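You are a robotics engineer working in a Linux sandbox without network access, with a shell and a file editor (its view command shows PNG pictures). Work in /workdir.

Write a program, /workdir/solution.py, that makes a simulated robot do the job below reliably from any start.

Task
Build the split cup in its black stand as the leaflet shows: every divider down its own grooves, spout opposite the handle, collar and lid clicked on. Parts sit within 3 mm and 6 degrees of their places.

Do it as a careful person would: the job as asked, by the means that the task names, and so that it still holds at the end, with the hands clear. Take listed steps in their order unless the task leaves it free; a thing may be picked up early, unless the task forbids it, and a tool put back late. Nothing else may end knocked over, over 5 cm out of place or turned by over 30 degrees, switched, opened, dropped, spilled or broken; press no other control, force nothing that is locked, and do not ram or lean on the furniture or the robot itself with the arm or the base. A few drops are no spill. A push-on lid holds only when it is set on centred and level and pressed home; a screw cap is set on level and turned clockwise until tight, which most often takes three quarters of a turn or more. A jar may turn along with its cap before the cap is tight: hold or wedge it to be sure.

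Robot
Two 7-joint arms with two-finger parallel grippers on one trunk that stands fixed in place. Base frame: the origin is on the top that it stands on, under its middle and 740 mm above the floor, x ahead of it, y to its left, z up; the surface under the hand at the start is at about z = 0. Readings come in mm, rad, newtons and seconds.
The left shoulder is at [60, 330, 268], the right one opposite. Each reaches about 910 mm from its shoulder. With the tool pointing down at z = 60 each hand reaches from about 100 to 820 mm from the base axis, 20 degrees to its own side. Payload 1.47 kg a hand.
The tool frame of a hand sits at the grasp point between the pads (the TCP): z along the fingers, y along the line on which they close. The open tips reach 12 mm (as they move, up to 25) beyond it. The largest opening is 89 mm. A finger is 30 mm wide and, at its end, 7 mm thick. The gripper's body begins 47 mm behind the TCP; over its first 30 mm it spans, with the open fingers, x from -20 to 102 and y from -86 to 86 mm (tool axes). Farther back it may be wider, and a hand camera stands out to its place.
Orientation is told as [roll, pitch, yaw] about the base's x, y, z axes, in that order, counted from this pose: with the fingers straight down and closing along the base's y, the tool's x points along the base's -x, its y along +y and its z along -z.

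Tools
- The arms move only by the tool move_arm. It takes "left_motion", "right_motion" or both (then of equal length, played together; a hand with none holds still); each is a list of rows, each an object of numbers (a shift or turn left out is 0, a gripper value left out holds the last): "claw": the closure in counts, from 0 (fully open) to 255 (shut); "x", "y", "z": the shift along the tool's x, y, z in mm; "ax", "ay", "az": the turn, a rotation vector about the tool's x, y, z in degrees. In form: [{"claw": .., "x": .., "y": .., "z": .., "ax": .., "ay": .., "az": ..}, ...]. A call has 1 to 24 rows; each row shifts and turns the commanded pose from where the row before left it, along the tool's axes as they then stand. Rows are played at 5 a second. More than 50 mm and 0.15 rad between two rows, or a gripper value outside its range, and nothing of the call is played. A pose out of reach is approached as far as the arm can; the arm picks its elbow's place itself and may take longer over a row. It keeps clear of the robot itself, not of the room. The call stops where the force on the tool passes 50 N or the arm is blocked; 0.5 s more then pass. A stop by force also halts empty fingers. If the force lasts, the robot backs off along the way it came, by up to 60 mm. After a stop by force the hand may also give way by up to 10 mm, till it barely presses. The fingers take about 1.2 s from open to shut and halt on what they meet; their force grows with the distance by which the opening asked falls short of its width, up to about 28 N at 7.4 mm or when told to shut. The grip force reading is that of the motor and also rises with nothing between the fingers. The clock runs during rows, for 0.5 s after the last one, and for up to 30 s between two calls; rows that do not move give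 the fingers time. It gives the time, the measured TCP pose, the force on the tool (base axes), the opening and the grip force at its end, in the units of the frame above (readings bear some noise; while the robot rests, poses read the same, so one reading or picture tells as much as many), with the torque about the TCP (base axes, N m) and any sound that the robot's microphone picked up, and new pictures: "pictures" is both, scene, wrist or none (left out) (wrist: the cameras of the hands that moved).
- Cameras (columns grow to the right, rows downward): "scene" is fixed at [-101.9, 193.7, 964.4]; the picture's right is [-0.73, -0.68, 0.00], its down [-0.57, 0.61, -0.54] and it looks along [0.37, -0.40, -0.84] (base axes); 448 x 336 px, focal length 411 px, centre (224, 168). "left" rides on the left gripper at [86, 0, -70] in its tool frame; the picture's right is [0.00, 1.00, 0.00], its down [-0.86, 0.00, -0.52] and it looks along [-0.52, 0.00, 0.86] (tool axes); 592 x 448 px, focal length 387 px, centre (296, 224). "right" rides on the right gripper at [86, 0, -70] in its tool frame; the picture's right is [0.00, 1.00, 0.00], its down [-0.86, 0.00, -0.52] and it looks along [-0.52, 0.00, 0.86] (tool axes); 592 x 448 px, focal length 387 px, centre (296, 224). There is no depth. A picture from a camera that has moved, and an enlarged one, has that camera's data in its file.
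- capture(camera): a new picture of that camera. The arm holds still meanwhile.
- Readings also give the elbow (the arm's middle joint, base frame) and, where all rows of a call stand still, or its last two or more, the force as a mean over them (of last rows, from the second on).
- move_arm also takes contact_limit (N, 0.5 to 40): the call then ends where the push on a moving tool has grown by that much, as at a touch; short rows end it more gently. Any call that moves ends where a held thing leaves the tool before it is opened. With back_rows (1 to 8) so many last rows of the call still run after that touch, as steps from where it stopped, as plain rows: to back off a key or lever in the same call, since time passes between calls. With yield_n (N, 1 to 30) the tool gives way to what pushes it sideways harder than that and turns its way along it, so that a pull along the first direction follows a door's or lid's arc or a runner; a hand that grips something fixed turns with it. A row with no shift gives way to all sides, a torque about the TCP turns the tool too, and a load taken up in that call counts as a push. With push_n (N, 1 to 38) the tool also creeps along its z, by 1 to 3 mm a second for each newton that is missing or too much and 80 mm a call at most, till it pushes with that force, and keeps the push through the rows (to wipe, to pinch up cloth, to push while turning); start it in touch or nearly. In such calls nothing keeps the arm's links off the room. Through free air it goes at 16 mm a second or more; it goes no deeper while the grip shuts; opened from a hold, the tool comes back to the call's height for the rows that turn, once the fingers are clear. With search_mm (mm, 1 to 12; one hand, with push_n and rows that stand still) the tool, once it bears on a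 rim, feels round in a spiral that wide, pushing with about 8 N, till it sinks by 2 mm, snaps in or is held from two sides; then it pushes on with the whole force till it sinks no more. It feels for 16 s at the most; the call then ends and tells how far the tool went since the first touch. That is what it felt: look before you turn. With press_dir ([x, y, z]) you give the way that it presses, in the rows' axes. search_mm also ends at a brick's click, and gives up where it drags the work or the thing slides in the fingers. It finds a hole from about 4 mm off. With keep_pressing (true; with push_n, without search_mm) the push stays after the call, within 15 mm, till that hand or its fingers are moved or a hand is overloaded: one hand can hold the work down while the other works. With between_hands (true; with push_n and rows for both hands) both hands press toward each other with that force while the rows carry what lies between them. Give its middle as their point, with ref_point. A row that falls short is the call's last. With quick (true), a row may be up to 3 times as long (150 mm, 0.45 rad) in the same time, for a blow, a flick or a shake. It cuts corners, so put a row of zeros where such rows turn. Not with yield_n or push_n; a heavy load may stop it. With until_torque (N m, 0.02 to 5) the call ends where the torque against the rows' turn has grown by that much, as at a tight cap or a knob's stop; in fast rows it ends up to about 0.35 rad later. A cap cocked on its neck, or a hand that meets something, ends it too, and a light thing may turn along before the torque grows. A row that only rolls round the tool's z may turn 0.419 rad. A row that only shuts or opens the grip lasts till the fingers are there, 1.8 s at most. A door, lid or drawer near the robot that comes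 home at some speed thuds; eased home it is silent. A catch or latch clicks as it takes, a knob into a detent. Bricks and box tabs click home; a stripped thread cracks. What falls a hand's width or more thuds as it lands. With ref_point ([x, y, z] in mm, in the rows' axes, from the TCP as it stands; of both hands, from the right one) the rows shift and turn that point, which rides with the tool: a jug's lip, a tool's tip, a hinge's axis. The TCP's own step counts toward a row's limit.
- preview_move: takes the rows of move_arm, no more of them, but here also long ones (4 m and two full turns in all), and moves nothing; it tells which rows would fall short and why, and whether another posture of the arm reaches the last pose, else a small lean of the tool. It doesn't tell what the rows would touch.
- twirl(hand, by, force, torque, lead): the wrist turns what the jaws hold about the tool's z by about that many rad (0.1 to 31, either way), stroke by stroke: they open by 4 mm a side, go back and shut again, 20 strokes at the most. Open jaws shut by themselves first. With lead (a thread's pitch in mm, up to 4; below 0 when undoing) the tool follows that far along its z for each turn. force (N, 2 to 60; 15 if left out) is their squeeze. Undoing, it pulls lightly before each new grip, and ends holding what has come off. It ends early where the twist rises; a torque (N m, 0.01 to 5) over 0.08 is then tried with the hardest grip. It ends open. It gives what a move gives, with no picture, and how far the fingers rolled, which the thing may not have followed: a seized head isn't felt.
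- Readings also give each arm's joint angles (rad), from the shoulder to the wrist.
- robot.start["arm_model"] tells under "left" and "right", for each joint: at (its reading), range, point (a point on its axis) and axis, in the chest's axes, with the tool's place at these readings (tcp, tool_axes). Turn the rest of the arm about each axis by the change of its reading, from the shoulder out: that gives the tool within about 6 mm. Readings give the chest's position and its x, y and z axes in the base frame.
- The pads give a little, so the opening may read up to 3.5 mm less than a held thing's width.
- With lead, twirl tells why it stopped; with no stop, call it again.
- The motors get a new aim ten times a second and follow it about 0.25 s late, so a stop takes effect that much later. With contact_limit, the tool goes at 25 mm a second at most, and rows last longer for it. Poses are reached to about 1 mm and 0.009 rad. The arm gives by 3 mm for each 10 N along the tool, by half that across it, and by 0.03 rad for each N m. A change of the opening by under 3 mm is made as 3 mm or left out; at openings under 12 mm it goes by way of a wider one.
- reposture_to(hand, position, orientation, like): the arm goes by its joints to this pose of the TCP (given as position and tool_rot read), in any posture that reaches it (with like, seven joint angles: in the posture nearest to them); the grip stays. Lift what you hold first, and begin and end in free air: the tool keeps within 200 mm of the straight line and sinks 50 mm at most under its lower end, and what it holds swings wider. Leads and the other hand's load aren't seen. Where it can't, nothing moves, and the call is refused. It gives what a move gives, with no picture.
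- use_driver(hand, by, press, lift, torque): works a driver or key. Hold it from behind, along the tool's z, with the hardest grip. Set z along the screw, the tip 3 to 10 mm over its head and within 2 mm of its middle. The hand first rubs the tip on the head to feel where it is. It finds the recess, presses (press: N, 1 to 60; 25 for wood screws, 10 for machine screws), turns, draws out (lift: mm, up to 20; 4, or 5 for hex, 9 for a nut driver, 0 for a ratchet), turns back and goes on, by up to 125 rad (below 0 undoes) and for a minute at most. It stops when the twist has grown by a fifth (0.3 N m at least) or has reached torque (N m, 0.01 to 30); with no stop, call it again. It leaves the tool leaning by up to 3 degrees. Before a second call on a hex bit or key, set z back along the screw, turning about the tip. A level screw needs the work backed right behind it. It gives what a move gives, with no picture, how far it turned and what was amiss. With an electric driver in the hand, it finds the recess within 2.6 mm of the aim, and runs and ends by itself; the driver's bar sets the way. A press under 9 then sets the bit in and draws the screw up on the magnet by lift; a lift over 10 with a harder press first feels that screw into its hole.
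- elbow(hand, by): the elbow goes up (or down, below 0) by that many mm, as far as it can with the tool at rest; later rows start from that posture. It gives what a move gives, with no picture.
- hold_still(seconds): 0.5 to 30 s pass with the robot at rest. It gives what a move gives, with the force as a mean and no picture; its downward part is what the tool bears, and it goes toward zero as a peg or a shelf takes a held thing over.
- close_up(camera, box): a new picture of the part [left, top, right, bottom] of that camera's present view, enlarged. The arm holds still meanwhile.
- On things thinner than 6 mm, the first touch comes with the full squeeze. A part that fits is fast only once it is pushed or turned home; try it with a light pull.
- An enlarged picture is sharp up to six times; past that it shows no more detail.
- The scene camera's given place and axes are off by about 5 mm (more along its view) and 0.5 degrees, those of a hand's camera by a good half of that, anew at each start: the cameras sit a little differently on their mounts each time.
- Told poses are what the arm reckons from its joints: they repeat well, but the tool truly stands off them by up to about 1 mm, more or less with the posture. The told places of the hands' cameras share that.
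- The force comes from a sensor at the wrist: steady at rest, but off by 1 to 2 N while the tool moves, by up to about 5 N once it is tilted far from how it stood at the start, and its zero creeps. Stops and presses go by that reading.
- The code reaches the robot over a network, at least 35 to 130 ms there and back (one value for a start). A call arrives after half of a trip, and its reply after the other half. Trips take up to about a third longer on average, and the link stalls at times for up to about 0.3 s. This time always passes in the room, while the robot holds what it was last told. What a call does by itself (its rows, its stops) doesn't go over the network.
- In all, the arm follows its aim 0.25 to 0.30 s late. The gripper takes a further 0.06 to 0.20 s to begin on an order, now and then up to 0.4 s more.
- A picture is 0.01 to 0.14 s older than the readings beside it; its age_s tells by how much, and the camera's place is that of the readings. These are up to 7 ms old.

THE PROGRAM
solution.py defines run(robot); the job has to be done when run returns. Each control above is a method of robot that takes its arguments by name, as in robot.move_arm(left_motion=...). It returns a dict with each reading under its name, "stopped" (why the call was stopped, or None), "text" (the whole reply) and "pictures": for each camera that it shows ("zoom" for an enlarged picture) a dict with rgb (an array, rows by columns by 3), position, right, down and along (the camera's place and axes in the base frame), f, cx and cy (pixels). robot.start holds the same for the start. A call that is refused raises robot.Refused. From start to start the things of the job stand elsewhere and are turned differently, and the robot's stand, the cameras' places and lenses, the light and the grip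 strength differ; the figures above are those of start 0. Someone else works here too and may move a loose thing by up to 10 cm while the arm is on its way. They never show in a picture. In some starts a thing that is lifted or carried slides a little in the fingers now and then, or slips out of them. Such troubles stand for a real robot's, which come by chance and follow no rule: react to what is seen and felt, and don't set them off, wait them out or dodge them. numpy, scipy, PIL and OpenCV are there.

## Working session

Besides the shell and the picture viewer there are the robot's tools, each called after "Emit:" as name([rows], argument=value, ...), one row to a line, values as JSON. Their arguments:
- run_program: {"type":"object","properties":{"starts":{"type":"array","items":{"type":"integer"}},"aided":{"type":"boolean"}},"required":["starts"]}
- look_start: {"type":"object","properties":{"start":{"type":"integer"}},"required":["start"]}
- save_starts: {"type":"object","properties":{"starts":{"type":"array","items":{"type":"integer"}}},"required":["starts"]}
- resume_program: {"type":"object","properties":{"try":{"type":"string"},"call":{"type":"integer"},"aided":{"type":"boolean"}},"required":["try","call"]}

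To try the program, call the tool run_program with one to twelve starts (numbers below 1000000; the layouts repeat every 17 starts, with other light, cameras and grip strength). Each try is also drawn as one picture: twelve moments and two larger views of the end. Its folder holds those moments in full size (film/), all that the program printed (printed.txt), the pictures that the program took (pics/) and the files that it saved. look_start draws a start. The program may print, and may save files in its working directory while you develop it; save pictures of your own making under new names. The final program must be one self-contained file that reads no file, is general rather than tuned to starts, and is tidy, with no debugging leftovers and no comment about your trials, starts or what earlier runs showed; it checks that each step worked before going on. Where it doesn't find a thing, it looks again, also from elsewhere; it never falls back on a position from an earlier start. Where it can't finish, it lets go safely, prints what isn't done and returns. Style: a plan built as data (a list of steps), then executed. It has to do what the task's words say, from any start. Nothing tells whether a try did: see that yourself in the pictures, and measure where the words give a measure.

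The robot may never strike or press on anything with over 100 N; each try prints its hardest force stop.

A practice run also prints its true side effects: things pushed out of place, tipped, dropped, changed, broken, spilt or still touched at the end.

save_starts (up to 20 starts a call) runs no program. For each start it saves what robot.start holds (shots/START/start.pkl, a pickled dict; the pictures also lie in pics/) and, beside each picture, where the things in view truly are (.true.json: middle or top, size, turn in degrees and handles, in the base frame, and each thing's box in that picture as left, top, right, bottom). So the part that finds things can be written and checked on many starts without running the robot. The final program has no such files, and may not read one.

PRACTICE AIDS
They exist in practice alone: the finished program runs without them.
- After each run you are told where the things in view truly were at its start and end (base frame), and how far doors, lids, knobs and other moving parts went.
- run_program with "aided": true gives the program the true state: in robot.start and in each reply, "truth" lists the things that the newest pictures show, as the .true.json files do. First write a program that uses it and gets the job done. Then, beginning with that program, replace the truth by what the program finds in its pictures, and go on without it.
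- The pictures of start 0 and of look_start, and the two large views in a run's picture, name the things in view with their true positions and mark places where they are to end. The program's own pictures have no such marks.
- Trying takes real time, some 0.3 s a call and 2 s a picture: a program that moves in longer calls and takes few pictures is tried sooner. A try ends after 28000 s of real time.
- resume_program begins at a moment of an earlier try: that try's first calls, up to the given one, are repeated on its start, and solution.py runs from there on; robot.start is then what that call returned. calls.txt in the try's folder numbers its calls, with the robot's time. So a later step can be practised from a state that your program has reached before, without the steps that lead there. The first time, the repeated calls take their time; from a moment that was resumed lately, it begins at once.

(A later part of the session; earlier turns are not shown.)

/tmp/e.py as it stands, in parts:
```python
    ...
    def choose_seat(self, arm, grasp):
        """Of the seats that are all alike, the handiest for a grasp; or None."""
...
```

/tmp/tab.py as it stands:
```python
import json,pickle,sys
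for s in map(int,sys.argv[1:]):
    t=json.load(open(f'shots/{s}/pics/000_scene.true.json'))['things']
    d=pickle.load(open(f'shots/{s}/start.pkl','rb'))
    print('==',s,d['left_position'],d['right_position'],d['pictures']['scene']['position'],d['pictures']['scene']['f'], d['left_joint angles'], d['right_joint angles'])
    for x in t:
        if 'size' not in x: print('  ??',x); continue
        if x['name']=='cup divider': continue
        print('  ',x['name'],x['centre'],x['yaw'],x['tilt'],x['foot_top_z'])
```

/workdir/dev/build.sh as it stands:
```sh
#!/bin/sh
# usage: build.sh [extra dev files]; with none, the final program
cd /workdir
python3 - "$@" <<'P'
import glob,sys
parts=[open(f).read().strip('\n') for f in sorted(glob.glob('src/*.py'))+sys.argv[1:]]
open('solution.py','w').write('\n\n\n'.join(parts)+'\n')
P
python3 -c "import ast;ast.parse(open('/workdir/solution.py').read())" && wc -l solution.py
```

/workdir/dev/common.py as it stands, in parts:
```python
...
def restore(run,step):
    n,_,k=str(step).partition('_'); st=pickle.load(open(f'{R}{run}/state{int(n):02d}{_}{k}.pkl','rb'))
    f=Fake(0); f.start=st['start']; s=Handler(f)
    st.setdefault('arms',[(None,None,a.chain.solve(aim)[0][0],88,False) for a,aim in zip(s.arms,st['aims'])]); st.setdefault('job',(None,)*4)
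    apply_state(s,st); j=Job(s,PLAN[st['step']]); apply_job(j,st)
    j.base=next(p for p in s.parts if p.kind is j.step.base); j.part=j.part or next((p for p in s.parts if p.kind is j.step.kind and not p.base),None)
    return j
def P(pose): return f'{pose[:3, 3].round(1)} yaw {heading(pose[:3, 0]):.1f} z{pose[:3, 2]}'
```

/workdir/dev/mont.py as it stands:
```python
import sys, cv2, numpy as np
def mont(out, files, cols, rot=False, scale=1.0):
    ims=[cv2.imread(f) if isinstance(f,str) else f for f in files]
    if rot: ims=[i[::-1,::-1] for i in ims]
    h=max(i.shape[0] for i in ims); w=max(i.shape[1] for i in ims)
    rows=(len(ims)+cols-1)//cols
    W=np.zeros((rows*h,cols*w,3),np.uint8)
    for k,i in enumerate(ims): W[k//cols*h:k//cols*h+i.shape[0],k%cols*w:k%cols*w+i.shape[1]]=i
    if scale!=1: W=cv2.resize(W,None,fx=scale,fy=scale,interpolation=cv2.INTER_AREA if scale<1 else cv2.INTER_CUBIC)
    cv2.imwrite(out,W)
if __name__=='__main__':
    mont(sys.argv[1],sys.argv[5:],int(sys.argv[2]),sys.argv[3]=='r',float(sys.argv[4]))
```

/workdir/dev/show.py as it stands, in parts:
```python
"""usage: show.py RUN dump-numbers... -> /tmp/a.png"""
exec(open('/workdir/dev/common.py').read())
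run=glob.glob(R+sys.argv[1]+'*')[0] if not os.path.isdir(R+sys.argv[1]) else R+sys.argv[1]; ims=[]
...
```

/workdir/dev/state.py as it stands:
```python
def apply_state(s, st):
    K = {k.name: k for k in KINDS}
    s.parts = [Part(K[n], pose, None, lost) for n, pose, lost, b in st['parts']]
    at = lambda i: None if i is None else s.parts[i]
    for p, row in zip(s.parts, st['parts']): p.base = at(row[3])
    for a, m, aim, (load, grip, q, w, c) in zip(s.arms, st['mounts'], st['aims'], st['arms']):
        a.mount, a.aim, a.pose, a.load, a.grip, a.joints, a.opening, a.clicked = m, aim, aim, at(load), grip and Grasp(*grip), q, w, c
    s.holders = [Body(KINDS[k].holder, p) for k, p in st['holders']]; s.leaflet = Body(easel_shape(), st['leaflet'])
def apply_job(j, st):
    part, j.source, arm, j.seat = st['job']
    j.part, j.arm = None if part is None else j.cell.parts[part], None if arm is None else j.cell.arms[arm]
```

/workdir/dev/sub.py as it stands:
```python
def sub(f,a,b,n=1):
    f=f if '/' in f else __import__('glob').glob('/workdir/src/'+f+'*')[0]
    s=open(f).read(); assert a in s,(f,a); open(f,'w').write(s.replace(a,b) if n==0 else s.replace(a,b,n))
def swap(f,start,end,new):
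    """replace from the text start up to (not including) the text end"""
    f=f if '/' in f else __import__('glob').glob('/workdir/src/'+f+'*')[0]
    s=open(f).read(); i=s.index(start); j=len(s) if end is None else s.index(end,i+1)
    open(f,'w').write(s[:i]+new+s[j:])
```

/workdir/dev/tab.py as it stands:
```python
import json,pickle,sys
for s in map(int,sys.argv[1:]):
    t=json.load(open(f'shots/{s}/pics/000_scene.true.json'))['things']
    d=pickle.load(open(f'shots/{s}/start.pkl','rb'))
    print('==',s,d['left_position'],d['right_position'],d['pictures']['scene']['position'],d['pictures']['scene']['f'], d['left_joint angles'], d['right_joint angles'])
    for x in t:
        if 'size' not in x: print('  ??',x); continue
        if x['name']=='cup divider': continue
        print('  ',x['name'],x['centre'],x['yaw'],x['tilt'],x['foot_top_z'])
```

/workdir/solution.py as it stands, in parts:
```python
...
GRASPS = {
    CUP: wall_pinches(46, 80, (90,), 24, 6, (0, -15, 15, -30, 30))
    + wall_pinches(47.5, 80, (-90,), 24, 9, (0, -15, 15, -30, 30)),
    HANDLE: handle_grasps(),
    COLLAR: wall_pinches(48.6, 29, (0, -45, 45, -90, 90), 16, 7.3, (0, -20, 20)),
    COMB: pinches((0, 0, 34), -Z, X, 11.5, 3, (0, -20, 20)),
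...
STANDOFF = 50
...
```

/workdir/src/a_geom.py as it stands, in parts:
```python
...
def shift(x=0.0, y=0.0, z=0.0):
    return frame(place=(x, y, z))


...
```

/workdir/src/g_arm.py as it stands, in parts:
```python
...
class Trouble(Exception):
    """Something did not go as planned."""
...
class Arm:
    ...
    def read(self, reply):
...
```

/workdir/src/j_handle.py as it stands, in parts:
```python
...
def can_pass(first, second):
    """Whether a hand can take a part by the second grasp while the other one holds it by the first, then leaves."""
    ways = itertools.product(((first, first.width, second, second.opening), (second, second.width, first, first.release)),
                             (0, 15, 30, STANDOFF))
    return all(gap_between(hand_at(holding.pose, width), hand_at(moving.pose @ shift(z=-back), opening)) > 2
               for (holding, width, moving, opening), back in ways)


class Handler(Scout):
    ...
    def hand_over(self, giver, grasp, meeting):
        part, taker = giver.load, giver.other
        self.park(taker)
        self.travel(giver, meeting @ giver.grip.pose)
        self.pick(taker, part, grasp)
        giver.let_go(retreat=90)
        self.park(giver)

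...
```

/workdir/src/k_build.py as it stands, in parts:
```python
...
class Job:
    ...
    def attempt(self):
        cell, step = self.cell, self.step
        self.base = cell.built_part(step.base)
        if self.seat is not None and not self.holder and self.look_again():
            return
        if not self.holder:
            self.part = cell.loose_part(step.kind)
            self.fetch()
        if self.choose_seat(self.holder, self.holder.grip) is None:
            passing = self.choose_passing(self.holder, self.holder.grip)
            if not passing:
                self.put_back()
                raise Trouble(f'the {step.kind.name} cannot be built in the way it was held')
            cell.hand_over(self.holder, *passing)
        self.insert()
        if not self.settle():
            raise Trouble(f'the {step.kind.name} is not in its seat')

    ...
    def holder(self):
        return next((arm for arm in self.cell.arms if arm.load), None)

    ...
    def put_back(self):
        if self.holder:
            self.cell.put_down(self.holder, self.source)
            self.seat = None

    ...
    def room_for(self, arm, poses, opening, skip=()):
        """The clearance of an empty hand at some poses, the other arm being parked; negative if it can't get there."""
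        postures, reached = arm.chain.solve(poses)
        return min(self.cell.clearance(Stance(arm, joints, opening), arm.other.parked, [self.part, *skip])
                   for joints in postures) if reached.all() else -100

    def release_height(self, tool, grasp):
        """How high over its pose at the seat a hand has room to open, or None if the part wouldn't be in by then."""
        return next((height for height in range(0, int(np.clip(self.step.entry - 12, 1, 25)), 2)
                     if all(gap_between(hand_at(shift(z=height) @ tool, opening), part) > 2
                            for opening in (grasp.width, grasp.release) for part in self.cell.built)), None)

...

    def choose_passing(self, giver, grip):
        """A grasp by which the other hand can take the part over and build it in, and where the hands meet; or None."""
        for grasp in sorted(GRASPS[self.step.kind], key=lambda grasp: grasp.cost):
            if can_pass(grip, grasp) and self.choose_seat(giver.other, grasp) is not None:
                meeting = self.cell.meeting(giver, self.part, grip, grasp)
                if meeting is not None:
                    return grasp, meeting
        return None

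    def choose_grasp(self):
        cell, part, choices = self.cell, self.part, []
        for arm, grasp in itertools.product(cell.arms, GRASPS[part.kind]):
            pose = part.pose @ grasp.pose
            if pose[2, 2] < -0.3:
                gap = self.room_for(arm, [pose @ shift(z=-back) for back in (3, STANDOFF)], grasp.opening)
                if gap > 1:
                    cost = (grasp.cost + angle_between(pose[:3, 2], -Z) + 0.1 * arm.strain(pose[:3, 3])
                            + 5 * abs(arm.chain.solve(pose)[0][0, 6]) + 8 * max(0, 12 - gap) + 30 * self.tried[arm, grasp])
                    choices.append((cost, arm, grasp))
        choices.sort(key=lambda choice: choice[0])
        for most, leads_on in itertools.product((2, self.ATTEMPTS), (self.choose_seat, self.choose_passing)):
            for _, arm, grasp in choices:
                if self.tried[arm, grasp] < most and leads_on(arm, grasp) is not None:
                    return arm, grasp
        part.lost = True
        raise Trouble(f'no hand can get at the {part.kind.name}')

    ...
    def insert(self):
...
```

```bash
cd /workdir; sed -n 227,268p runs/015_start1/log.txt | cut -c1-200 | grep -v " move "; cat > /tmp/t.py <<'E'
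exec(open('/workdir/dev/common.py').read())
j=restore('015_start1',7); cell=j.cell; part=j.part
print(P(part.pose))
for arm, grasp in itertools.product(cell.arms, GRASPS[part.kind]):
    pose = part.pose @ grasp.pose
    if pose[2, 2] < -0.3:
        gap = j.room_for(arm, [pose @ shift(z=-back) for back in (3, STANDOFF)], grasp.opening)
        if gap>-100: print(arm.side, GRASPS[part.kind].index(grasp), grasp.width, grasp.cost, P(pose), round(gap,1), j.choose_seat(arm,grasp) is not None)
E
python3 /tmp/t.py
```

```text
[240 380s 468r] GRASP handle left builds False cost 35 [  96.7 -200.9   57.7] yaw 145.7 z[ 0.47 -0.33 -0.82]
[242 384s 470r]   right jump [ 200.3 -715.1  330. ] yaw -70.0 z[-0.  0. -1.] err [-0.06  0.75  0.5 ] dq 0.04 w 88.8
[244 388s 473r]   left jump [302.3 470.1 300. ] yaw 30.0 z[-0.  0. -1.] err [-0.36  0.88 -0.  ] dq 0.01 w 16.8
[246 393s 475r]   left jump [  85.4 -165.7  176.9] yaw 110.7 z[-0.01  0.02 -1.  ] err [-0.2  -0.18 -0.41] dq 0.06 w 16.8
[247 395s 476r]   left opening 88.8 -> 88.8 f [-0.2 -0.4  0.2]
[248 395s 477r] sight handle [ 0.7  -1.96 -0.56  0.02 -0.1  -0.09] [0.91] d042_sight_handle.pkl
[249 396s 477r]   left opening 68 -> 68.0 f [-0.3 -0.5  0.2]
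[250 399s 479r]   left jump [  75.3 -185.2  137.6] yaw 145.5 z[ 0.47 -0.33 -0.82] err [-0.18  0.58 -0.69] dq 0.04 w 68.0
[252 401s 480r] sight handle [ 2.07 -0.7   0.89 -0.11 -0.13  0.1 ] [0.91 0.97] d043_sight_handle.pkl
[255 407s 483r]   left opening 0 -> 46.0 f [-0.4  0.2  0.4]
[257 410s 487r]     move_arm stopped: None {'left hand out of reach, approached as far as the arm can': 'row 6 (row 6: the arm would meet the other arm; short by 13.0 mm and 0.0 rad)'}
[259 415s 492r]   left jump [302.3 470.1 300. ] yaw 30.0 z[-0.  0. -1.] err [-0.16 -0.82  0.1 ] dq 0.01 w 46.0
[261 420s 496r]   left jump [ 439.7 -189.3  378. ] yaw 89.6 z[-0.   -0.57 -0.82] err [-0.74  0.35 -0.48] dq 0.01 w 46.0
[264 436s 511r]   right jump [ 284.5 -192.2  212.2] yaw 179.9 z[ 0.41  0.   -0.91] err [-0.06 -0.1   0.07] dq 0.01 w 88.8
[266 436s 512r] pair d044_pair_handle.pkl part [-0.14  0.59 -0.44  0.64  0.    0.25] [0.9  0.98] base [ 1.08  0.23 -0.31  0.33 -0.31 -0.18] [0.72 0.86] rel [71.62  1.55 83.69  0.61  0.27  0.63]
[277 445s 520r] pair d045_pair_handle.pkl part [-0.07  0.1   0.06  0.26  0.14 -0.52] [0.88 0.88] base [ 0.61 -0.12  0.27 -0.09 -0.01 -0.1 ] [0.72 0.83] rel [73.17  0.48 65.81  0.45  0.   -0.23]
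[282 448s 524r] pair d046_pair_handle.pkl part [ 0.02 -0.01 -0.   -0.27 -0.01 -0.03] [0.86 0.9 ] base [-0.19  0.14 -0.01  0.02  0.07 -0.02] [0.72 0.81] rel [74.   -0.09 65.65 -0.3   0.11 -0.26]
[284 452s 527r]     move_arm stopped: stopped in row 10 (left hand): the force on the tool changed by as much as  {}
[285 453s 528r]   left opening 60.0 -> 60.0 f [-0.1  0.3  0.7]
[288 455s 530r] pair d047_pair_handle.pkl part [-0.58 -0.37 -0.72 -0.31  1.46  0.01] [0.97 0.92] base [ 0.06 -0.1   0.07 -0.16  0.07 -0.24] [0.83 0.88] rel [72.84 -0.01 17.29 -0.15  1.39  0.25]
[288 455s 530r] =========== STEP 8 collar
[ 101.4 -204.6   -0.9] yaw 55.5 z[0.01 0.   1.  ]
left 0 14 0 [ 105.1 -199.4   53.5] yaw 55.5 z[-0.01 -0.   -1.  ] -33.1 True
left 1 14 0 [ 105.1 -199.4   53.5] yaw -124.5 z[-0.01 -0.   -1.  ] -53.9 True
left 2 14 20 [ 106.7 -197.1   56.8] yaw 55.5 z[-0.2  -0.29 -0.94] 25.2 False
left 3 14 20 [ 103.5 -201.7   56.9] yaw -124.6 z[ 0.19  0.28 -0.94] -86.0 True
left 4 14 20 [ 103.5 -201.7   56.9] yaw 55.4 z[ 0.19  0.28 -0.94] -86.0 True
left 5 14 20 [ 106.7 -197.1   56.8] yaw -124.5 z[-0.2  -0.29 -0.94] -17.3 True
left 6 14 35 [ 108.3 -194.7   57.1] yaw 55.6 z[-0.33 -0.48 -0.82] 32.6 False
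left 9 14 35 [ 108.3 -194.7   57.1] yaw -124.4 z[-0.33 -0.48 -0.82] 13.8 False
left 23 14 50 [ 121.3 -175.8   37.2] yaw -124.2 z[-0.53 -0.78 -0.34] 14.6 False
left 24 14 50 [ 121.3 -175.8   37.2] yaw 55.8 z[-0.53 -0.78 -0.34] -46.0 False
left 27 14 65 [ 121.5 -175.5   41.3] yaw -124.3 z[-0.47 -0.68 -0.57] 17.6 False
left 28 14 65 [ 121.5 -175.5   41.3] yaw 55.7 z[-0.47 -0.68 -0.57] -15.8 False
left 44 14 60 [ 120.  -177.5   12.5] yaw 55.8 z[-0.53 -0.78 -0.34] -70.8 False
left 47 14 75 [ 120.2 -177.2   16. ] yaw -124.3 z[-0.47 -0.68 -0.57] -7.8 False
left 48 14 75 [ 120.2 -177.2   16. ] yaw 55.7 z[-0.47 -0.68 -0.57] -41.2 False
left 50 46 0 [ 101.7 -204.3   60.8] yaw -34.5 z[-0.01 -0.   -1.  ] -39.9 False
left 51 46 0 [ 101.7 -204.3   60.8] yaw 145.5 z[-0.01 -0.   -1.  ] -39.9 False
left 52 46 20 [ 106.3 -207.4   64.2] yaw -34.6 z[-0.29  0.19 -0.94] -54.7 False
left 53 46 20 [  97.2 -201.2   64.2] yaw 145.6 z[ 0.28 -0.2  -0.94] -5.5 False
left 54 46 20 [  97.2 -201.2   64.2] yaw -34.4 z[ 0.28 -0.2  -0.94] -5.5 False
left 55 46 20 [ 106.3 -207.4   64.2] yaw 145.4 z[-0.29  0.19 -0.94] -54.7 False
left 56 46 35 [ 110.7 -210.5   64.7] yaw -34.8 z[-0.48  0.32 -0.82] -33.4 False
left 57 46 35 [  92.7 -198.1   64.7] yaw 145.7 z[ 0.47 -0.33 -0.82] 8.9 False
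left 58 46 35 [  92.7 -198.1   64.7] yaw -34.3 z[ 0.47 -0.33 -0.82] 8.9 False
left 59 46 35 [ 110.7 -210.5   64.7] yaw 145.2 z[-0.48  0.32 -0.82] -33.4 False
left 82 46 20 [  83.2 -192.    13.6] yaw -33.6 z[ 0.77 -0.53 -0.34] -95.1 False
left 85 46 20 [  83.2 -192.    13.6] yaw 146.4 z[ 0.77 -0.53 -0.34] -95.1 False
left 86 46 35 [  82.9 -191.7   19.1] yaw -34.0 z[ 0.67 -0.47 -0.58] -76.9 False
left 89 46 35 [  82.9 -191.7   19.1] yaw 146.0 z[ 0.67 -0.47 -0.58] -76.8 False
right 2 14 20 [ 106.7 -197.1   56.8] yaw 55.5 z[-0.2  -0.29 -0.94] 33.1 False
right 6 14 35 [ 108.3 -194.7   57.1] yaw 55.6 z[-0.33 -0.48 -0.82] 32.6 False
right 24 14 50 [ 121.3 -175.8   37.2] yaw 55.8 z[-0.53 -0.78 -0.34] -46.0 False
right 28 14 65 [ 121.5 -175.5   41.3] yaw 55.7 z[-0.47 -0.68 -0.57] -15.8 False
right 35 14 20 [  85.1 -228.2   11.4] yaw -124.9 z[ 0.53  0.77 -0.35] -70.5 False
right 44 14 60 [ 120.  -177.5   12.5] yaw 55.8 z[-0.53 -0.78 -0.34] -70.8 False
right 48 14 75 [ 120.2 -177.2   16. ] yaw 55.7 z[-0.47 -0.68 -0.57] -41.2 False
right 57 46 35 [  92.7 -198.1   64.7] yaw 145.7 z[ 0.47 -0.33 -0.82] 8.9 False
right 58 46 35 [  92.7 -198.1   64.7] yaw -34.3 z[ 0.47 -0.33 -0.82] 8.9 False
right 64 46 20 [ 119.7 -217.    13.5] yaw -35.5 z[-0.78  0.53 -0.34] -69.3 False
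right 68 46 35 [ 120.1 -217.3   19. ] yaw -35.0 z[-0.68  0.46 -0.57] -37.8 False
right 85 46 20 [  83.2 -192.    13.6] yaw 146.4 z[ 0.77 -0.53 -0.34] -68.7 False
right 89 46 35 [  82.9 -191.7   19.1] yaw 146.0 z[ 0.67 -0.47 -0.58] -37.3 False
```

```bash
cd /workdir; grep -n "def " /tmp/j_build_old.py; awk '/def free_spot/,/def [a-z_]*\(self.*XXX/' /tmp/j_build_old.py | head -60; python3 dev/tab.py 1 2 11
```

```text
35:    def part_for(self, kind, loose=False):
43:    def room_for(self, arm, pose, opening, skip):
49:    def choose_seat(self, arm, grip, step):
62:    def choose_grasp(self, part, step):
80:    def sight(self, arm, part, views):
92:    def fetch(self, part, step):
106:    def take(self, arm, part, grasp):
117:    def measure(self, arm, step, seat):
133:    def insert(self, arm, step):
137:        def above(height):
140:        def miss():
173:    def push_home(self, arm, part, step):
186:    def check(self, arm, part, step):
201:    def attempt(self, step):
211:    def do(self, step):
220:def run(robot):
== 1 [463.6, 1.4, 340.7] [401.9, -499.9, 293.1] [   42.  -1056.5   727.1] 390.1 [0.478, 0.152, 0.225, 1.539, -0.028, 1.454, -2.433] [-1.084, -0.391, 0.527, 2.183, 0.201, 1.302, 2.499]
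   cup stand [365.0, -196.0, 11.0] 43.0 0 [0.0, 22.0]
   split cup [366.0, -429.0, 49.0] -96.0 0 [9.0, 89.0]
   spout comb [203.0, -432.0, 26.0] -2.0 0 [9.0, 43.0]
   spout collar [162.0, -582.0, 23.0] -116.0 8 [-2.0, 48.0]
   cup lid [414.0, -638.0, 25.0] -55.0 0 [9.0, 41.0]
   parts board [310.0, -525.0, 11.0] -92.0 0 [0.0, 21.0]
   split cup leaflet [617.0, -202.0, 133.0] -89.0 0 [0.0, 265.0]
   parts board [352.0, 101.0, 14.0] -91.0 0 [0.0, 27.0]
== 2 [463.2, -16.6, 296.0] [219.9, -697.3, 311.7] [-217.9  240.6  855.1] 461.6 [0.546, 0.185, 0.183, 1.621, -0.037, 1.339, -2.405] [-1.176, -0.267, 0.014, 2.077, 0.003, 1.332, 1.977]
   cup stand [375.0, -182.0, 11.0] -48.0 0 [0.0, 22.0]
   split cup [407.0, -422.0, 49.0] -51.0 0 [9.0, 89.0]
   cup handle [176.0, -359.0, 7.0] 44.0 90 [0.0, 14.0]
   spout comb [235.0, -410.0, 26.0] -13.0 0 [9.0, 43.0]
   spout collar [151.0, -601.0, 19.0] 43.0 7 [-5.0, 42.0]
   cup lid [358.0, -660.0, 25.0] 72.0 0 [9.0, 41.0]
   split cup leaflet [620.0, -172.0, 133.0] -86.0 0 [0.0, 265.0]
   parts board [358.0, 100.0, 14.0] -90.0 0 [0.0, 27.0]
   parts board [322.0, -522.0, 11.0] -103.0 0 [0.0, 21.0]
== 11 [462.2, -26.7, 325.6] [459.3, -447.2, 279.7] [-124.6   39.7 1413.9] 461.6 [0.658, 0.206, 0.077, 1.506, -0.016, 1.429, -2.405] [-1.236, -0.326, 0.838, 2.105, 0.253, 1.267, 2.641]
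   cup stand [358.0, -179.0, 11.0] 81.0 0 [0.0, 22.0]
   split cup [348.0, -410.0, 46.0] 39.0 7 [-3.0, 94.0]
   cup handle [137.0, -254.0, 25.0] -35.0 0 [0.0, 50.0]
   spout collar [220.0, -676.0, 22.0] -139.0 6 [-1.0, 44.0]
   cup lid [422.0, -639.0, 25.0] 97.0 0 [9.0, 41.0]
   parts board [361.0, -568.0, 11.0] -86.0 0 [0.0, 21.0]
   split cup leaflet [620.0, -202.0, 133.0] -93.0 0 [0.0, 265.0]
   parts board [358.0, 100.0, 14.0] -90.0 0 [0.0, 27.0]
```

View /workdir/start0/pics/000_scene.png

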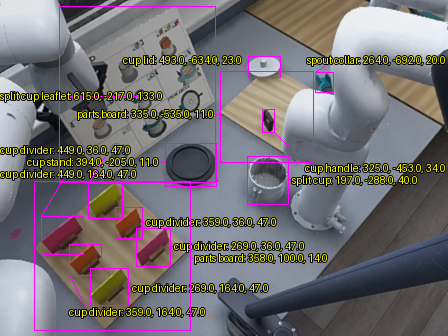

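```bash
cd /workdir; cat > /tmp/e.py <<'E'
exec(open('/workdir/dev/sub.py').read())
sub('k_',"np.clip(self.step.entry - 12, 1, 25)","np.clip(self.step.entry - 12, 1, 33)")
swap('k_',"    def choose_passing(","    def choose_grasp(",'''    def choose_passing(self, giver, grip, passes):
        """The grasp and the meeting place for the first of so many hand-overs that lead to a seat; or None."""
        for grasp in sorted(GRASPS[self.step.kind], key=lambda grasp: grasp.cost):
            if can_pass(grip, grasp) and self.leads_to_seat(giver.other, grasp, passes - 1):
                meeting = self.cell.meeting(giver, self.part, grip, grasp)
                if meeting is not None:
                    return grasp, meeting
        return None

    def leads_to_seat(self, arm, grasp, passes):
        return (self.choose_passing(arm, grasp, passes) if passes else self.choose_seat(arm, grasp)) is not None

''')
sub('k_',"""        for most, leads_on in itertools.product((2, self.ATTEMPTS), (self.choose_seat, self.choose_passing)):
            for _, arm, grasp in choices:
                if self.tried[arm, grasp] < most and leads_on(arm, grasp) is not None:""","""        for most, passes in itertools.product((2, self.ATTEMPTS), (0, 1, 2)):
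            for _, arm, grasp in choices:
                if self.tried[arm, grasp] < most and self.leads_to_seat(arm, grasp, passes):""")
swap('k_',"        if self.choose_seat(self.holder, self.holder.grip) is None:","        self.insert()","""        while not self.leads_to_seat(arm := self.holder, arm.grip, 0):
            passing = self.choose_passing(arm, arm.grip, 1) or self.choose_passing(arm, arm.grip, 2)
            if not passing:
                self.put_back()
                raise Trouble(f'the {step.kind.name} cannot be built in the way it was held')
            cell.hand_over(arm, *passing)
""")
E
python3 /tmp/e.py; cat > /tmp/t.py <<'E'
exec(open('/workdir/dev/common.py').read())
for run,step in (('1',7),('7',8),('5',7)):
    j=restore('015_start'+run,step); t=time.time()
    if not j.part: continue
    try:
        a,g=j.choose_grasp(); seat=j.choose_seat(a,g)
        print(run,step,a.side,g.width,g.cost,P(j.part.pose@g.pose),seat is not None and j.release_height(j.base.pose@seat@g.pose,g),round(time.time()-t,1))
        if seat is None:
            g2,m=j.choose_passing(a,g,1) or j.choose_passing(a,g,2); print('   ',P(m@g.pose),P(m@g2.pose),g2.cost, GRASPS[j.part.kind].index(g), GRASPS[j.part.kind].index(g2))
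    except Trouble as e: print(run,step,e,P(j.part.pose))
E
python3 /tmp/t.py
```

```text
1 7 left 46 35 [  92.7 -198.1   64.7] yaw 145.7 z[ 0.47 -0.33 -0.82] 26 1.1
7 8 right 7.3 0 [178.7 146.2  36.7] yaw 97.2 z[ 0.  0. -1.] 0 1.3
```

```bash
cd /workdir; grep -n "leads_to_seat" src/k_build.py; dev/build.sh dev/debug.py dev/trace.py; nproc
```

```text
64:        while not self.leads_to_seat(arm := self.holder, arm.grip, 0):
130:            if can_pass(grip, grasp) and self.leads_to_seat(giver.other, grasp, passes - 1):
136:    def leads_to_seat(self, arm, grasp, passes):
152:                if self.tried[arm, grasp] < most and self.leads_to_seat(arm, grasp, passes):
1831 solution.py
2
```

Emit:
run_program(starts=[0,1,2,3,5,7,8,9,11,12], aided=true)

```text
start 0: the program ran to its end; ended at 867 s after 511 calls; force stops 0; side effects: none; picture: runs/017_start0/film.png
truly, at the start (base frame, mm): cup stand middle [394.0, -205.0, 11.0], turned -26.0 degrees; split cup middle [197.0, -288.0, 40.0], turned 101.0 degrees; cup divider middle [449.0, 164.0, 47.0], turned -90.0 degrees; cup divider middle [269.0, 36.0, 47.0], turned -90.0 degrees; cup divider middle [269.0, 164.0, 47.0], turned -90.0 degrees; cup divider middle [449.0, 36.0, 47.0], turned -90.0 degrees; cup divider middle [359.0, 36.0, 47.0], turned -90.0 degrees; cup divider middle [359.0, 164.0, 47.0], turned -90.0 degrees; cup handle middle [325.0, -453.0, 34.0], turned 157.0 degrees; spout comb middle [220.0, -453.0, 26.0], turned 4.0 degrees; spout collar middle [264.0, -692.0, 20.0], turned 156.0 degrees; cup lid middle [493.0, -634.0, 23.0], turned 32.0 degrees; parts board middle [335.0, -535.0, 11.0], turned -86.0 degrees; parts board middle [358.0, 100.0, 14.0],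 turned -90.0 degrees; split cup leaflet middle [615.0, -217.0, 133.0], turned -93.0 degrees
truly, at the end (base frame, mm): cup stand middle [394.0, -205.0, 11.0], turned -26.0 degrees; split cup middle [399.0, -206.0, 52.0], turned 1.0 degrees; cup divider middle [395.0, -211.0, 54.0], turned 1.0 degrees; cup divider middle [395.0, -199.0, 54.0], turned 1.0 degrees; cup divider middle [396.0, -224.0, 54.0], turned 1.0 degrees; cup divider middle [394.0, -186.0, 54.0], turned 1.0 degrees; cup divider middle [394.0, -236.0, 54.0], turned -179.0 degrees; cup divider middle [395.0, -173.0, 54.0], turned 1.0 degrees; cup handle middle [468.0, -204.0, 55.0], turned 1.0 degrees; spout comb middle [276.0, -423.0, 11.0], turned -22.0 degrees; spout collar middle [377.0, -205.0, 100.0], turned 1.0 degrees; cup lid middle [493.0, -634.0, 23.0], turned 32.0 degrees; parts board middle [335.0, -535.0, 11.0], turned -86.0 degrees
Not built in, because the left arm finds no free way: comb, lid

start 1: the program ran to its end; ended at 3904 s after 1578 calls; force stops 0; side effects: none; picture: runs/017_start1/film.png
truly, at the start (base frame, mm): cup stand middle [365.0, -196.0, 11.0], turned 43.0 degrees; split cup middle [366.0, -429.0, 49.0], turned -96.0 degrees; cup divider middle [444.0, 164.0, 47.0], turned -91.0 degrees; cup divider middle [262.0, 38.0, 47.0], turned -91.0 degrees; cup divider middle [264.0, 166.0, 47.0], turned -91.0 degrees; cup divider middle [442.0, 36.0, 47.0], turned -91.0 degrees; cup divider middle [352.0, 37.0, 47.0], turned -91.0 degrees; cup divider middle [354.0, 165.0, 47.0], turned -91.0 degrees; spout comb middle [203.0, -432.0, 26.0], turned -2.0 degrees; spout collar middle [162.0, -582.0, 23.0], turned -116.0 degrees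; cup lid middle [414.0, -638.0, 25.0], turned -55.0 degrees; parts board middle [310.0, -525.0, 11.0], turned -92.0 degrees; split cup leaflet middle [617.0, -202.0, 133.0], turned -89.0 degrees; parts board middle [352.0, 101.0, 14.0], turned -91.0 degrees
truly, at the end (base frame, mm): cup stand middle [365.0, -196.0, 11.0], turned 43.0 degrees; split cup middle [370.0, -198.0, 52.0], turned -4.0 degrees; cup handle middle [439.0, -201.0, 55.0], turned -4.0 degrees; spout collar middle [348.0, -195.0, 100.0], turned -4.0 degrees; cup lid middle [413.0, -640.0, 25.0], turned -96.0 degrees; parts board middle [310.0, -525.0, 11.0], turned -92.0 degrees
Not built in, because the stand cannot be found: lid

start 2: the program ran to its end; ended at 722 s after 440 calls; force stops 0; side effects: none; picture: runs/017_start2/film.png
truly, at the start (base frame, mm): cup stand middle [375.0, -182.0, 11.0], turned -48.0 degrees; split cup middle [407.0, -422.0, 49.0], turned -51.0 degrees; cup divider middle [449.0, 164.0, 47.0], turned -90.0 degrees; cup divider middle [269.0, 36.0, 47.0], turned -90.0 degrees; cup divider middle [269.0, 164.0, 47.0], turned -90.0 degrees; cup divider middle [449.0, 36.0, 47.0], turned -90.0 degrees; cup divider middle [359.0, 36.0, 47.0], turned -90.0 degrees; cup divider middle [359.0, 164.0, 47.0], turned -90.0 degrees; cup handle middle [176.0, -359.0, 7.0], turned 44.0 degrees; spout comb middle [235.0, -410.0, 26.0], turned -13.0 degrees; spout collar middle [151.0, -601.0, 19.0], turned 43.0 degrees; cup lid middle [358.0, -660.0, 25.0], turned 72.0 degrees; split cup leaflet middle [620.0, -172.0, 133.0], turned -86.0 degrees; parts board middle [358.0, 100.0, 14.0], turned -90.0 degrees; parts board middle [322.0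, -522.0, 11.0], turned -103.0 degrees
truly, at the end (base frame, mm): cup stand middle [375.0, -182.0, 11.0], turned -48.0 degrees; split cup middle [380.0, -183.0, 52.0], turned 4.0 degrees; cup divider middle [376.0, -188.0, 54.0], turned 4.0 degrees; cup divider middle [376.0, -176.0, 54.0], turned 4.0 degrees; cup divider middle [375.0, -163.0, 54.0], turned 4.0 degrees; cup divider middle [377.0, -200.0, 54.0], turned 4.0 degrees; cup divider middle [379.0, -213.0, 54.0], turned 4.0 degrees; cup divider middle [374.0, -150.0, 54.0], turned 4.0 degrees; cup handle middle [183.0, -355.0, 7.0], turned -5.0 degrees; spout comb middle [235.0, -410.0, 26.0], turned -13.0 degrees; spout collar middle [151.0, -601.0, 19.0], turned 43.0 degrees; cup lid middle [358.0, -660.0, 25.0], turned 72.0 degrees; parts board middle [322.0, -522.0, 11.0], turned -103.0 degrees
Not built in, because the left arm finds no free way: handle, collar, comb, lid

start 3: the program ran to its end; ended at 282 s after 104 calls; force stops 0; side effects: none; picture: runs/017_start3/film.png
truly, at the start (base frame, mm): cup stand middle [383.0, -167.0, 11.0], turned -72.0 degrees; split cup middle [154.0, -120.0, 40.0], turned 121.0 degrees; cup divider middle [435.0, 270.0, 47.0], turned -87.0 degrees; cup divider middle [262.0, 133.0, 47.0], turned -87.0 degrees; cup divider middle [255.0, 260.0, 47.0], turned -87.0 degrees; cup divider middle [442.0, 142.0, 47.0], turned -87.0 degrees; cup divider middle [352.0, 137.0, 47.0], turned -87.0 degrees; cup divider middle [345.0, 265.0, 47.0], turned -87.0 degrees; cup handle middle [457.0, -461.0, 34.0], turned -136.0 degrees; spout comb middle [245.0, -370.0, 26.0], turned 0.0 degrees; spout collar middle [222.0, -571.0, 20.0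], turned 81.0 degrees; cup lid middle [430.0, -600.0, 23.0], turned -132.0 degrees; parts board middle [347.0, 201.0, 14.0], turned -87.0 degrees; parts board middle [355.0, -460.0, 11.0], turned -90.0 degrees; split cup leaflet middle [629.0, -121.0, 133.0], turned -90.0 degrees
truly, at the end (base frame, mm): cup stand middle [383.0, -167.0, 11.0], turned -72.0 degrees; split cup middle [154.0, -120.0, 40.0], turned 121.0 degrees; cup divider middle [435.0, 270.0, 47.0], turned -87.0 degrees; cup divider middle [262.0, 133.0, 47.0], turned -87.0 degrees; cup divider middle [255.0, 260.0, 47.0], turned -87.0 degrees; cup divider middle [442.0, 142.0, 47.0], turned -87.0 degrees; cup divider middle [352.0, 137.0, 47.0], turned -87.0 degrees; cup divider middle [345.0, 265.0, 47.0], turned -87.0 degrees; cup handle middle [457.0, -461.0, 34.0], turned -136.0 degrees; spout comb middle [245.0, -370.0, 26.0], turned 0.0 degrees; spout collar middle [222.0, -571.0, 20.0], turned 81.0 degrees; cup lid middle [430.0, -600.0, 23.0], turned -132.0 degrees; parts board middle [355.0, -460.0, 11.0], turned -90.0 degrees; split cup leaflet middle [629.0, -121.0, 133.0], turned -90.0 degrees
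Not built in, because the stand cannot be found: cup, orange divider, yellow divider, pink divider, pink divider, yellow divider, orange divider, handle, collar, comb, lid

start 5: the program ran to its end; ended at 2983 s after 1360 calls; force stops 0; side effects: none; picture: runs/017_start5/film.png
truly, at the start (base frame, mm): cup stand middle [370.0, -239.0, 11.0], turned -90.0 degrees; split cup middle [381.0, -396.0, 49.0], turned -71.0 degrees; cup divider middle [449.0, 164.0, 47.0], turned -90.0 degrees; cup divider middle [269.0, 36.0, 47.0], turned -90.0 degrees; cup divider middle [269.0, 164.0, 47.0], turned -90.0 degrees; cup divider middle [449.0, 36.0, 47.0], turned -90.0 degrees; cup divider middle [359.0, 36.0, 47.0], turned -90.0 degrees; cup divider middle [359.0, 164.0, 47.0], turned -90.0 degrees; cup handle middle [558.0, -512.0, 25.0], turned -133.0 degrees; spout comb middle [191.0, -398.0, 26.0], turned 7.0 degrees; spout collar middle [202.0, -618.0, 21.0], turned -16.0 degrees; cup lid middle [385.0, -601.0, 25.0], turned -106.0 degrees; parts board middle [358.0, 100.0, 14.0], turned -90.0 degrees; split cup leaflet middle [626.0, -257.0, 133.0], turned -89.0 degrees; parts board middle [310.0, -475.0, 11.0], turned -83.0 degrees
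truly, at the end (base frame, mm): cup stand middle [370.0, -239.0, 11.0], turned -90.0 degrees; split cup middle [373.0, -241.0, 52.0], turned -1.0 degrees; cup divider middle [369.0, -245.0, 54.0], turned -1.0 degrees; cup divider middle [369.0, -233.0, 54.0], turned -1.0 degrees; cup divider middle [369.0, -221.0, 54.0], turned -1.0 degrees; cup divider middle [368.0, -258.0, 54.0], turned -1.0 degrees; cup divider middle [368.0, -270.0, 54.0], turned -1.0 degrees; cup handle middle [558.0, -513.0, 25.0], turned -70.0 degrees; spout comb middle [191.0, -398.0, 26.0], turned 7.0 degrees; spout collar middle [202.0, -618.0, 21.0], turned -16.0 degrees; cup lid middle [385.0, -601.0, 25.0], turned -106.0 degrees; parts board middle [310.0, -475.0, 11.0], turned -83.0 degrees
Not built in, because the stand cannot be found: handle, collar, comb, lid

start 7: the program ran to its end; ended at 3867 s after 1592 calls; force stops 0; side effects: none; picture: runs/017_start7/film.png
truly, at the start (base frame, mm): cup stand middle [365.0, 143.0, 11.0], turned 178.0 degrees; split cup middle [437.0, -49.0, 49.0], turned -78.0 degrees; cup divider middle [426.0, 571.0, 47.0], turned -86.0 degrees; cup divider middle [254.0, 432.0, 47.0], turned -86.0 degrees; cup divider middle [246.0, 560.0, 47.0], turned -86.0 degrees; cup divider middle [434.0, 443.0, 47.0], turned -86.0 degrees; cup divider middle [344.0, 438.0, 47.0], turned -86.0 degrees; cup divider middle [336.0, 565.0, 47.0], turned -86.0 degrees; cup handle middle [562.0, -239.0, 25.0], turned 66.0 degrees; spout comb middle [248.0, -30.0, 26.0], turned 0.0 degrees; spout collar middle [132.0, 121.0, 15.0], turned 97.0 degrees; cup lid middle [279.0, -123.0, 25.0], turned -86.0 degrees; parts board middle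 [339.0, 501.0, 14.0], turned -86.0 degrees; parts board middle [358.0, -120.0, 11.0], turned -90.0 degrees; split cup leaflet middle [612.0, 203.0, 133.0], turned -89.0 degrees
truly, at the end (base frame, mm): cup stand middle [365.0, 143.0, 11.0], turned 178.0 degrees; split cup middle [370.0, 142.0, 52.0], turned -1.0 degrees; cup divider middle [365.0, 138.0, 54.0], turned 179.0 degrees; cup divider middle [366.0, 150.0, 54.0], turned 179.0 degrees; cup divider middle [365.0, 125.0, 54.0], turned 179.0 degrees; cup divider middle [366.0, 163.0, 54.0], turned 179.0 degrees; cup divider middle [367.0, 175.0, 54.0], turned 179.0 degrees; cup divider middle [366.0, 113.0, 54.0], turned 179.0 degrees; cup handle middle [439.0, 142.0, 55.0], turned -1.0 degrees; spout comb middle [248.0, -30.0, 26.0], turned 0.0 degrees; spout collar middle [348.0, 144.0, 100.0], turned -1.0 degrees; cup lid middle [279.0, -123.0, 25.0], turned -86.0 degrees; parts board middle [339.0, 501.0, 14.0], turned -86.0 degrees
truly, parts that move: second window sash turns from 0 (shut) to 80 (open) degrees: 0 at the start, 0 to 0 on the way, 0 at the end
Not built in, because the stand cannot be found: collar, comb, lid

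start 8: the program ran to its end; ended at 3584 s after 1507 calls; force stops 0; side effects: none; picture: runs/017_start8/film.png
truly, at the start (base frame, mm): cup stand middle [373.0, -177.0, 11.0], turned -41.0 degrees; split cup middle [375.0, -395.0, 49.0], turned -135.0 degrees; cup divider middle [427.0, 156.0, 47.0], turned -93.0 degrees; cup divider middle [241.0, 38.0, 47.0], turned -93.0 degrees; cup divider middle [248.0, 166.0, 47.0], turned -93.0 degrees; cup divider middle [420.0, 28.0, 47.0], turned -93.0 degrees; cup divider middle [330.0, 33.0, 47.0], turned -93.0 degrees; cup handle middle [180.0, -411.0, 25.0], turned -96.0 degrees; spout comb middle [248.0, -430.0, 26.0], turned 0.0 degrees; spout collar middle [294.0, -616.0, 24.0], turned 16.0 degrees; cup lid middle [595.0, -520.0, 16.0], turned -111.0 degrees; parts board middle [358.0, -520.0, 11.0], turned -90.0 degrees; split cup leaflet middle [618.0, -168.0, 133.0], turned -87.0 degrees; parts board middle [333.0, 97.0, 14.0], turned -93.0 degrees
truly, at the end (base frame, mm): cup stand middle [373.0, -177.0, 11.0], turned -41.0 degrees; split cup middle [378.0, -178.0, 52.0], turned 2.0 degrees; cup divider middle [375.0, -183.0, 54.0], turned 2.0 degrees; cup divider middle [375.0, -171.0, 54.0], turned 2.0 degrees; cup divider middle [374.0, -158.0, 54.0], turned 2.0 degrees; cup divider middle [375.0, -196.0, 54.0], turned 2.0 degrees; cup divider middle [374.0, -208.0, 54.0], turned 2.0 degrees; cup divider middle [375.0, -146.0, 54.0], turned 1.0 degrees; cup handle middle [448.0, -175.0, 55.0], turned 2.0 degrees; spout comb middle [248.0, -430.0, 26.0], turned 0.0 degrees; spout collar middle [294.0, -616.0, 24.0], turned -25.0 degrees; cup lid middle [595.0, -520.0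, 16.0], turned -111.0 degrees; parts board middle [358.0, -520.0, 11.0], turned -90.0 degrees
Not built in, because the stand cannot be found: collar, comb, lid

start 9: the program ran to its end; ended at 3908 s after 1694 calls; force stops 0; side effects: none; picture: runs/017_start9/film.png
truly, at the start (base frame, mm): cup stand middle [379.0, 133.0, 11.0], turned -153.0 degrees; split cup middle [419.0, -84.0, 49.0], turned -85.0 degrees; cup divider middle [449.0, 564.0, 47.0], turned -90.0 degrees; cup divider middle [269.0, 436.0, 47.0], turned -90.0 degrees; cup divider middle [449.0, 436.0, 47.0], turned -90.0 degrees; cup divider middle [359.0, 436.0, 47.0], turned -90.0 degrees; cup divider middle [359.0, 564.0, 47.0], turned -90.0 degrees; cup handle middle [348.0, 258.0, 25.0], turned -178.0 degrees; spout comb middle [233.0, -42.0, 26.0], turned -7.0 degrees; spout collar middle [135.0, 110.0, 15.0], turned -1.0 degrees; cup lid middle [422.0, -298.0, 23.0], turned 9.0 degrees; parts board middle [358.0, 500.0, 14.0], turned -90.0 degrees; split cup leaflet middle [603.0, 190.0, 133.0], turned -90.0 degrees; parts board middle [332.0, -144.0, 11.0], turned -97.0 degrees
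truly, at the end (base frame, mm): cup stand middle [379.0, 133.0, 11.0], turned -153.0 degrees; split cup middle [384.0, 131.0, 52.0], turned -3.0 degrees; cup divider middle [380.0, 139.0, 54.0], turned -3.0 degrees; cup divider middle [380.0, 126.0, 54.0], turned 177.0 degrees; cup divider middle [381.0, 151.0, 54.0], turned 177.0 degrees; cup divider middle [379.0, 114.0, 54.0], turned 177.0 degrees; cup divider middle [378.0, 101.0, 54.0], turned 177.0 degrees; cup divider middle [382.0, 164.0, 54.0], turned 177.0 degrees; cup handle middle [453.0, 128.0, 55.0], turned -3.0 degrees; spout comb middle [257.0, -35.0, 18.0], turned -7.0 degrees; spout collar middle [362.0, 134.0, 100.0], turned -3.0 degrees; cup lid middle [422.0, -298.0, 23.0], turned 9.0 degrees; parts board middle [358.0, 500.0, 14.0], turned -90.0 degrees
Not built in, because the stand cannot be found: comb, lid

start 11: the program ran to its end; ended at 460 s after 288 calls; force stops 0; side effects: sc handle is still touched; picture: runs/017_start11/film.png
truly, at the start (base frame, mm): cup stand middle [358.0, -179.0, 11.0], turned 81.0 degrees; split cup middle [348.0, -410.0, 46.0], turned 39.0 degrees; cup divider middle [449.0, 164.0, 47.0], turned -90.0 degrees; cup divider middle [269.0, 36.0, 47.0], turned -90.0 degrees; cup divider middle [269.0, 164.0, 47.0], turned -90.0 degrees; cup divider middle [449.0, 36.0, 47.0], turned -90.0 degrees; cup divider middle [359.0, 36.0, 47.0], turned -90.0 degrees; cup divider middle [359.0, 164.0, 47.0], turned -90.0 degrees; cup handle middle [137.0, -254.0, 25.0], turned -35.0 degrees; spout collar middle [220.0, -676.0, 22.0], turned -139.0 degrees; cup lid middle [422.0, -639.0, 25.0], turned 97.0 degrees; parts board middle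 [361.0, -568.0, 11.0], turned -86.0 degrees; split cup leaflet middle [620.0, -202.0, 133.0], turned -93.0 degrees; parts board middle [358.0, 100.0, 14.0], turned -90.0 degrees
truly, at the end (base frame, mm): cup stand middle [358.0, -179.0, 11.0], turned 81.0 degrees; split cup middle [363.0, -181.0, 52.0], turned 0.0 degrees; cup divider middle [359.0, -186.0, 54.0], turned 0.0 degrees; cup divider middle [359.0, -173.0, 54.0], turned 0.0 degrees; cup divider middle [359.0, -161.0, 54.0], turned 0.0 degrees; cup divider middle [358.0, -198.0, 54.0], turned 0.0 degrees; cup divider middle [359.0, -210.0, 54.0], turned 0.0 degrees; cup divider middle [360.0, -148.0, 54.0], turned 0.0 degrees; cup handle middle [137.0, -253.0, 60.0], turned -35.0 degrees; spout comb middle [245.0, -486.0, 26.0], turned 4.0 degrees; spout collar middle [220.0, -676.0, 22.0], turned -139.0 degrees; cup lid middle [422.0, -639.0, 25.0], turned 97.0 degrees; parts board middle [361.0, -568.0, 11.0], turned -86.0 degrees; parts board middle [358.0, 100.0, 14.0], turned -90.0 degrees
Not built in, because the left arm finds no free way: handle, collar, comb, lid

start 12: the program ran to its end; ended at 869 s after 404 calls; force stops 0; side effects: none; picture: runs/017_start12/film.png
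truly, at the start (base frame, mm): cup stand middle [360.0, -168.0, 11.0], turned 121.0 degrees; split cup middle [408.0, -367.0, 46.0], turned 61.0 degrees; cup divider middle [442.0, 170.0, 47.0], turned -88.0 degrees; cup divider middle [446.0, 42.0, 47.0], turned -88.0 degrees; cup divider middle [356.0, 40.0, 47.0], turned -88.0 degrees; cup divider middle [352.0, 168.0, 47.0], turned -88.0 degrees; cup handle middle [408.0, -723.0, 25.0], turned 122.0 degrees; spout comb middle [248.0, -430.0, 26.0], turned 0.0 degrees; spout collar middle [252.0, -620.0, 24.0], turned 107.0 degrees; cup lid middle [450.0, -553.0, 25.0], turned -134.0 degrees; split cup leaflet middle [627.0, -178.0, 133.0], turned -89.0 degrees; parts board middle [353.0, 104.0, 14.0], turned -88.0 degrees; parts board middle [358.0, -520.0, 11.0], turned -90.0 degrees; second window handle middle [779.0, -543.0, 537.0], turned to 0.0 degrees (shut 0.0, open 90.0)
truly, at the end (base frame, mm): cup stand middle [360.0, -168.0, 11.0], turned 121.0 degrees; split cup middle [364.0, -170.0, 52.0], turned 0.0 degrees; cup divider middle [361.0, -175.0, 54.0], turned 0.0 degrees; cup divider middle [361.0, -162.0, 54.0], turned 0.0 degrees; cup divider middle [360.0, -150.0, 54.0], turned 0.0 degrees; cup divider middle [361.0, -187.0, 54.0], turned 0.0 degrees; cup divider middle [360.0, -137.0, 54.0], turned 0.0 degrees; cup divider middle [361.0, -200.0, 54.0], turned 0.0 degrees; cup handle middle [625.0, -471.0, 7.0], turned -169.0 degrees; spout comb middle [248.0, -430.0, 26.0], turned 0.0 degrees; spout collar middle [252.0, -620.0, 24.0], turned 107.0 degrees; cup lid middle [450.0, -553.0, 25.0], turned -134.0 degrees; parts board middle [358.0, -520.0, 11.0], turned -90.0 degrees; split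 cup leaflet middle [627.0, -178.0, 133.0], turned -89.0 degrees; second window handle middle [779.0, -543.0, 537.0], turned to 0.0 degrees (shut 0.0, open 90.0)
truly, parts that move: second window handle turns from 0 (shut) to 90 (open) degrees: 0 at the start, 0 to 0 on the way, 0 at the end
nd(t['yaw']), t['tilt']) for t in r.get('truth') or [] if j.step.kind.name.split()[-1] in t['name'].split()[-1]
                                                               ~^^^^^^^
KeyError: 'yaw'
```

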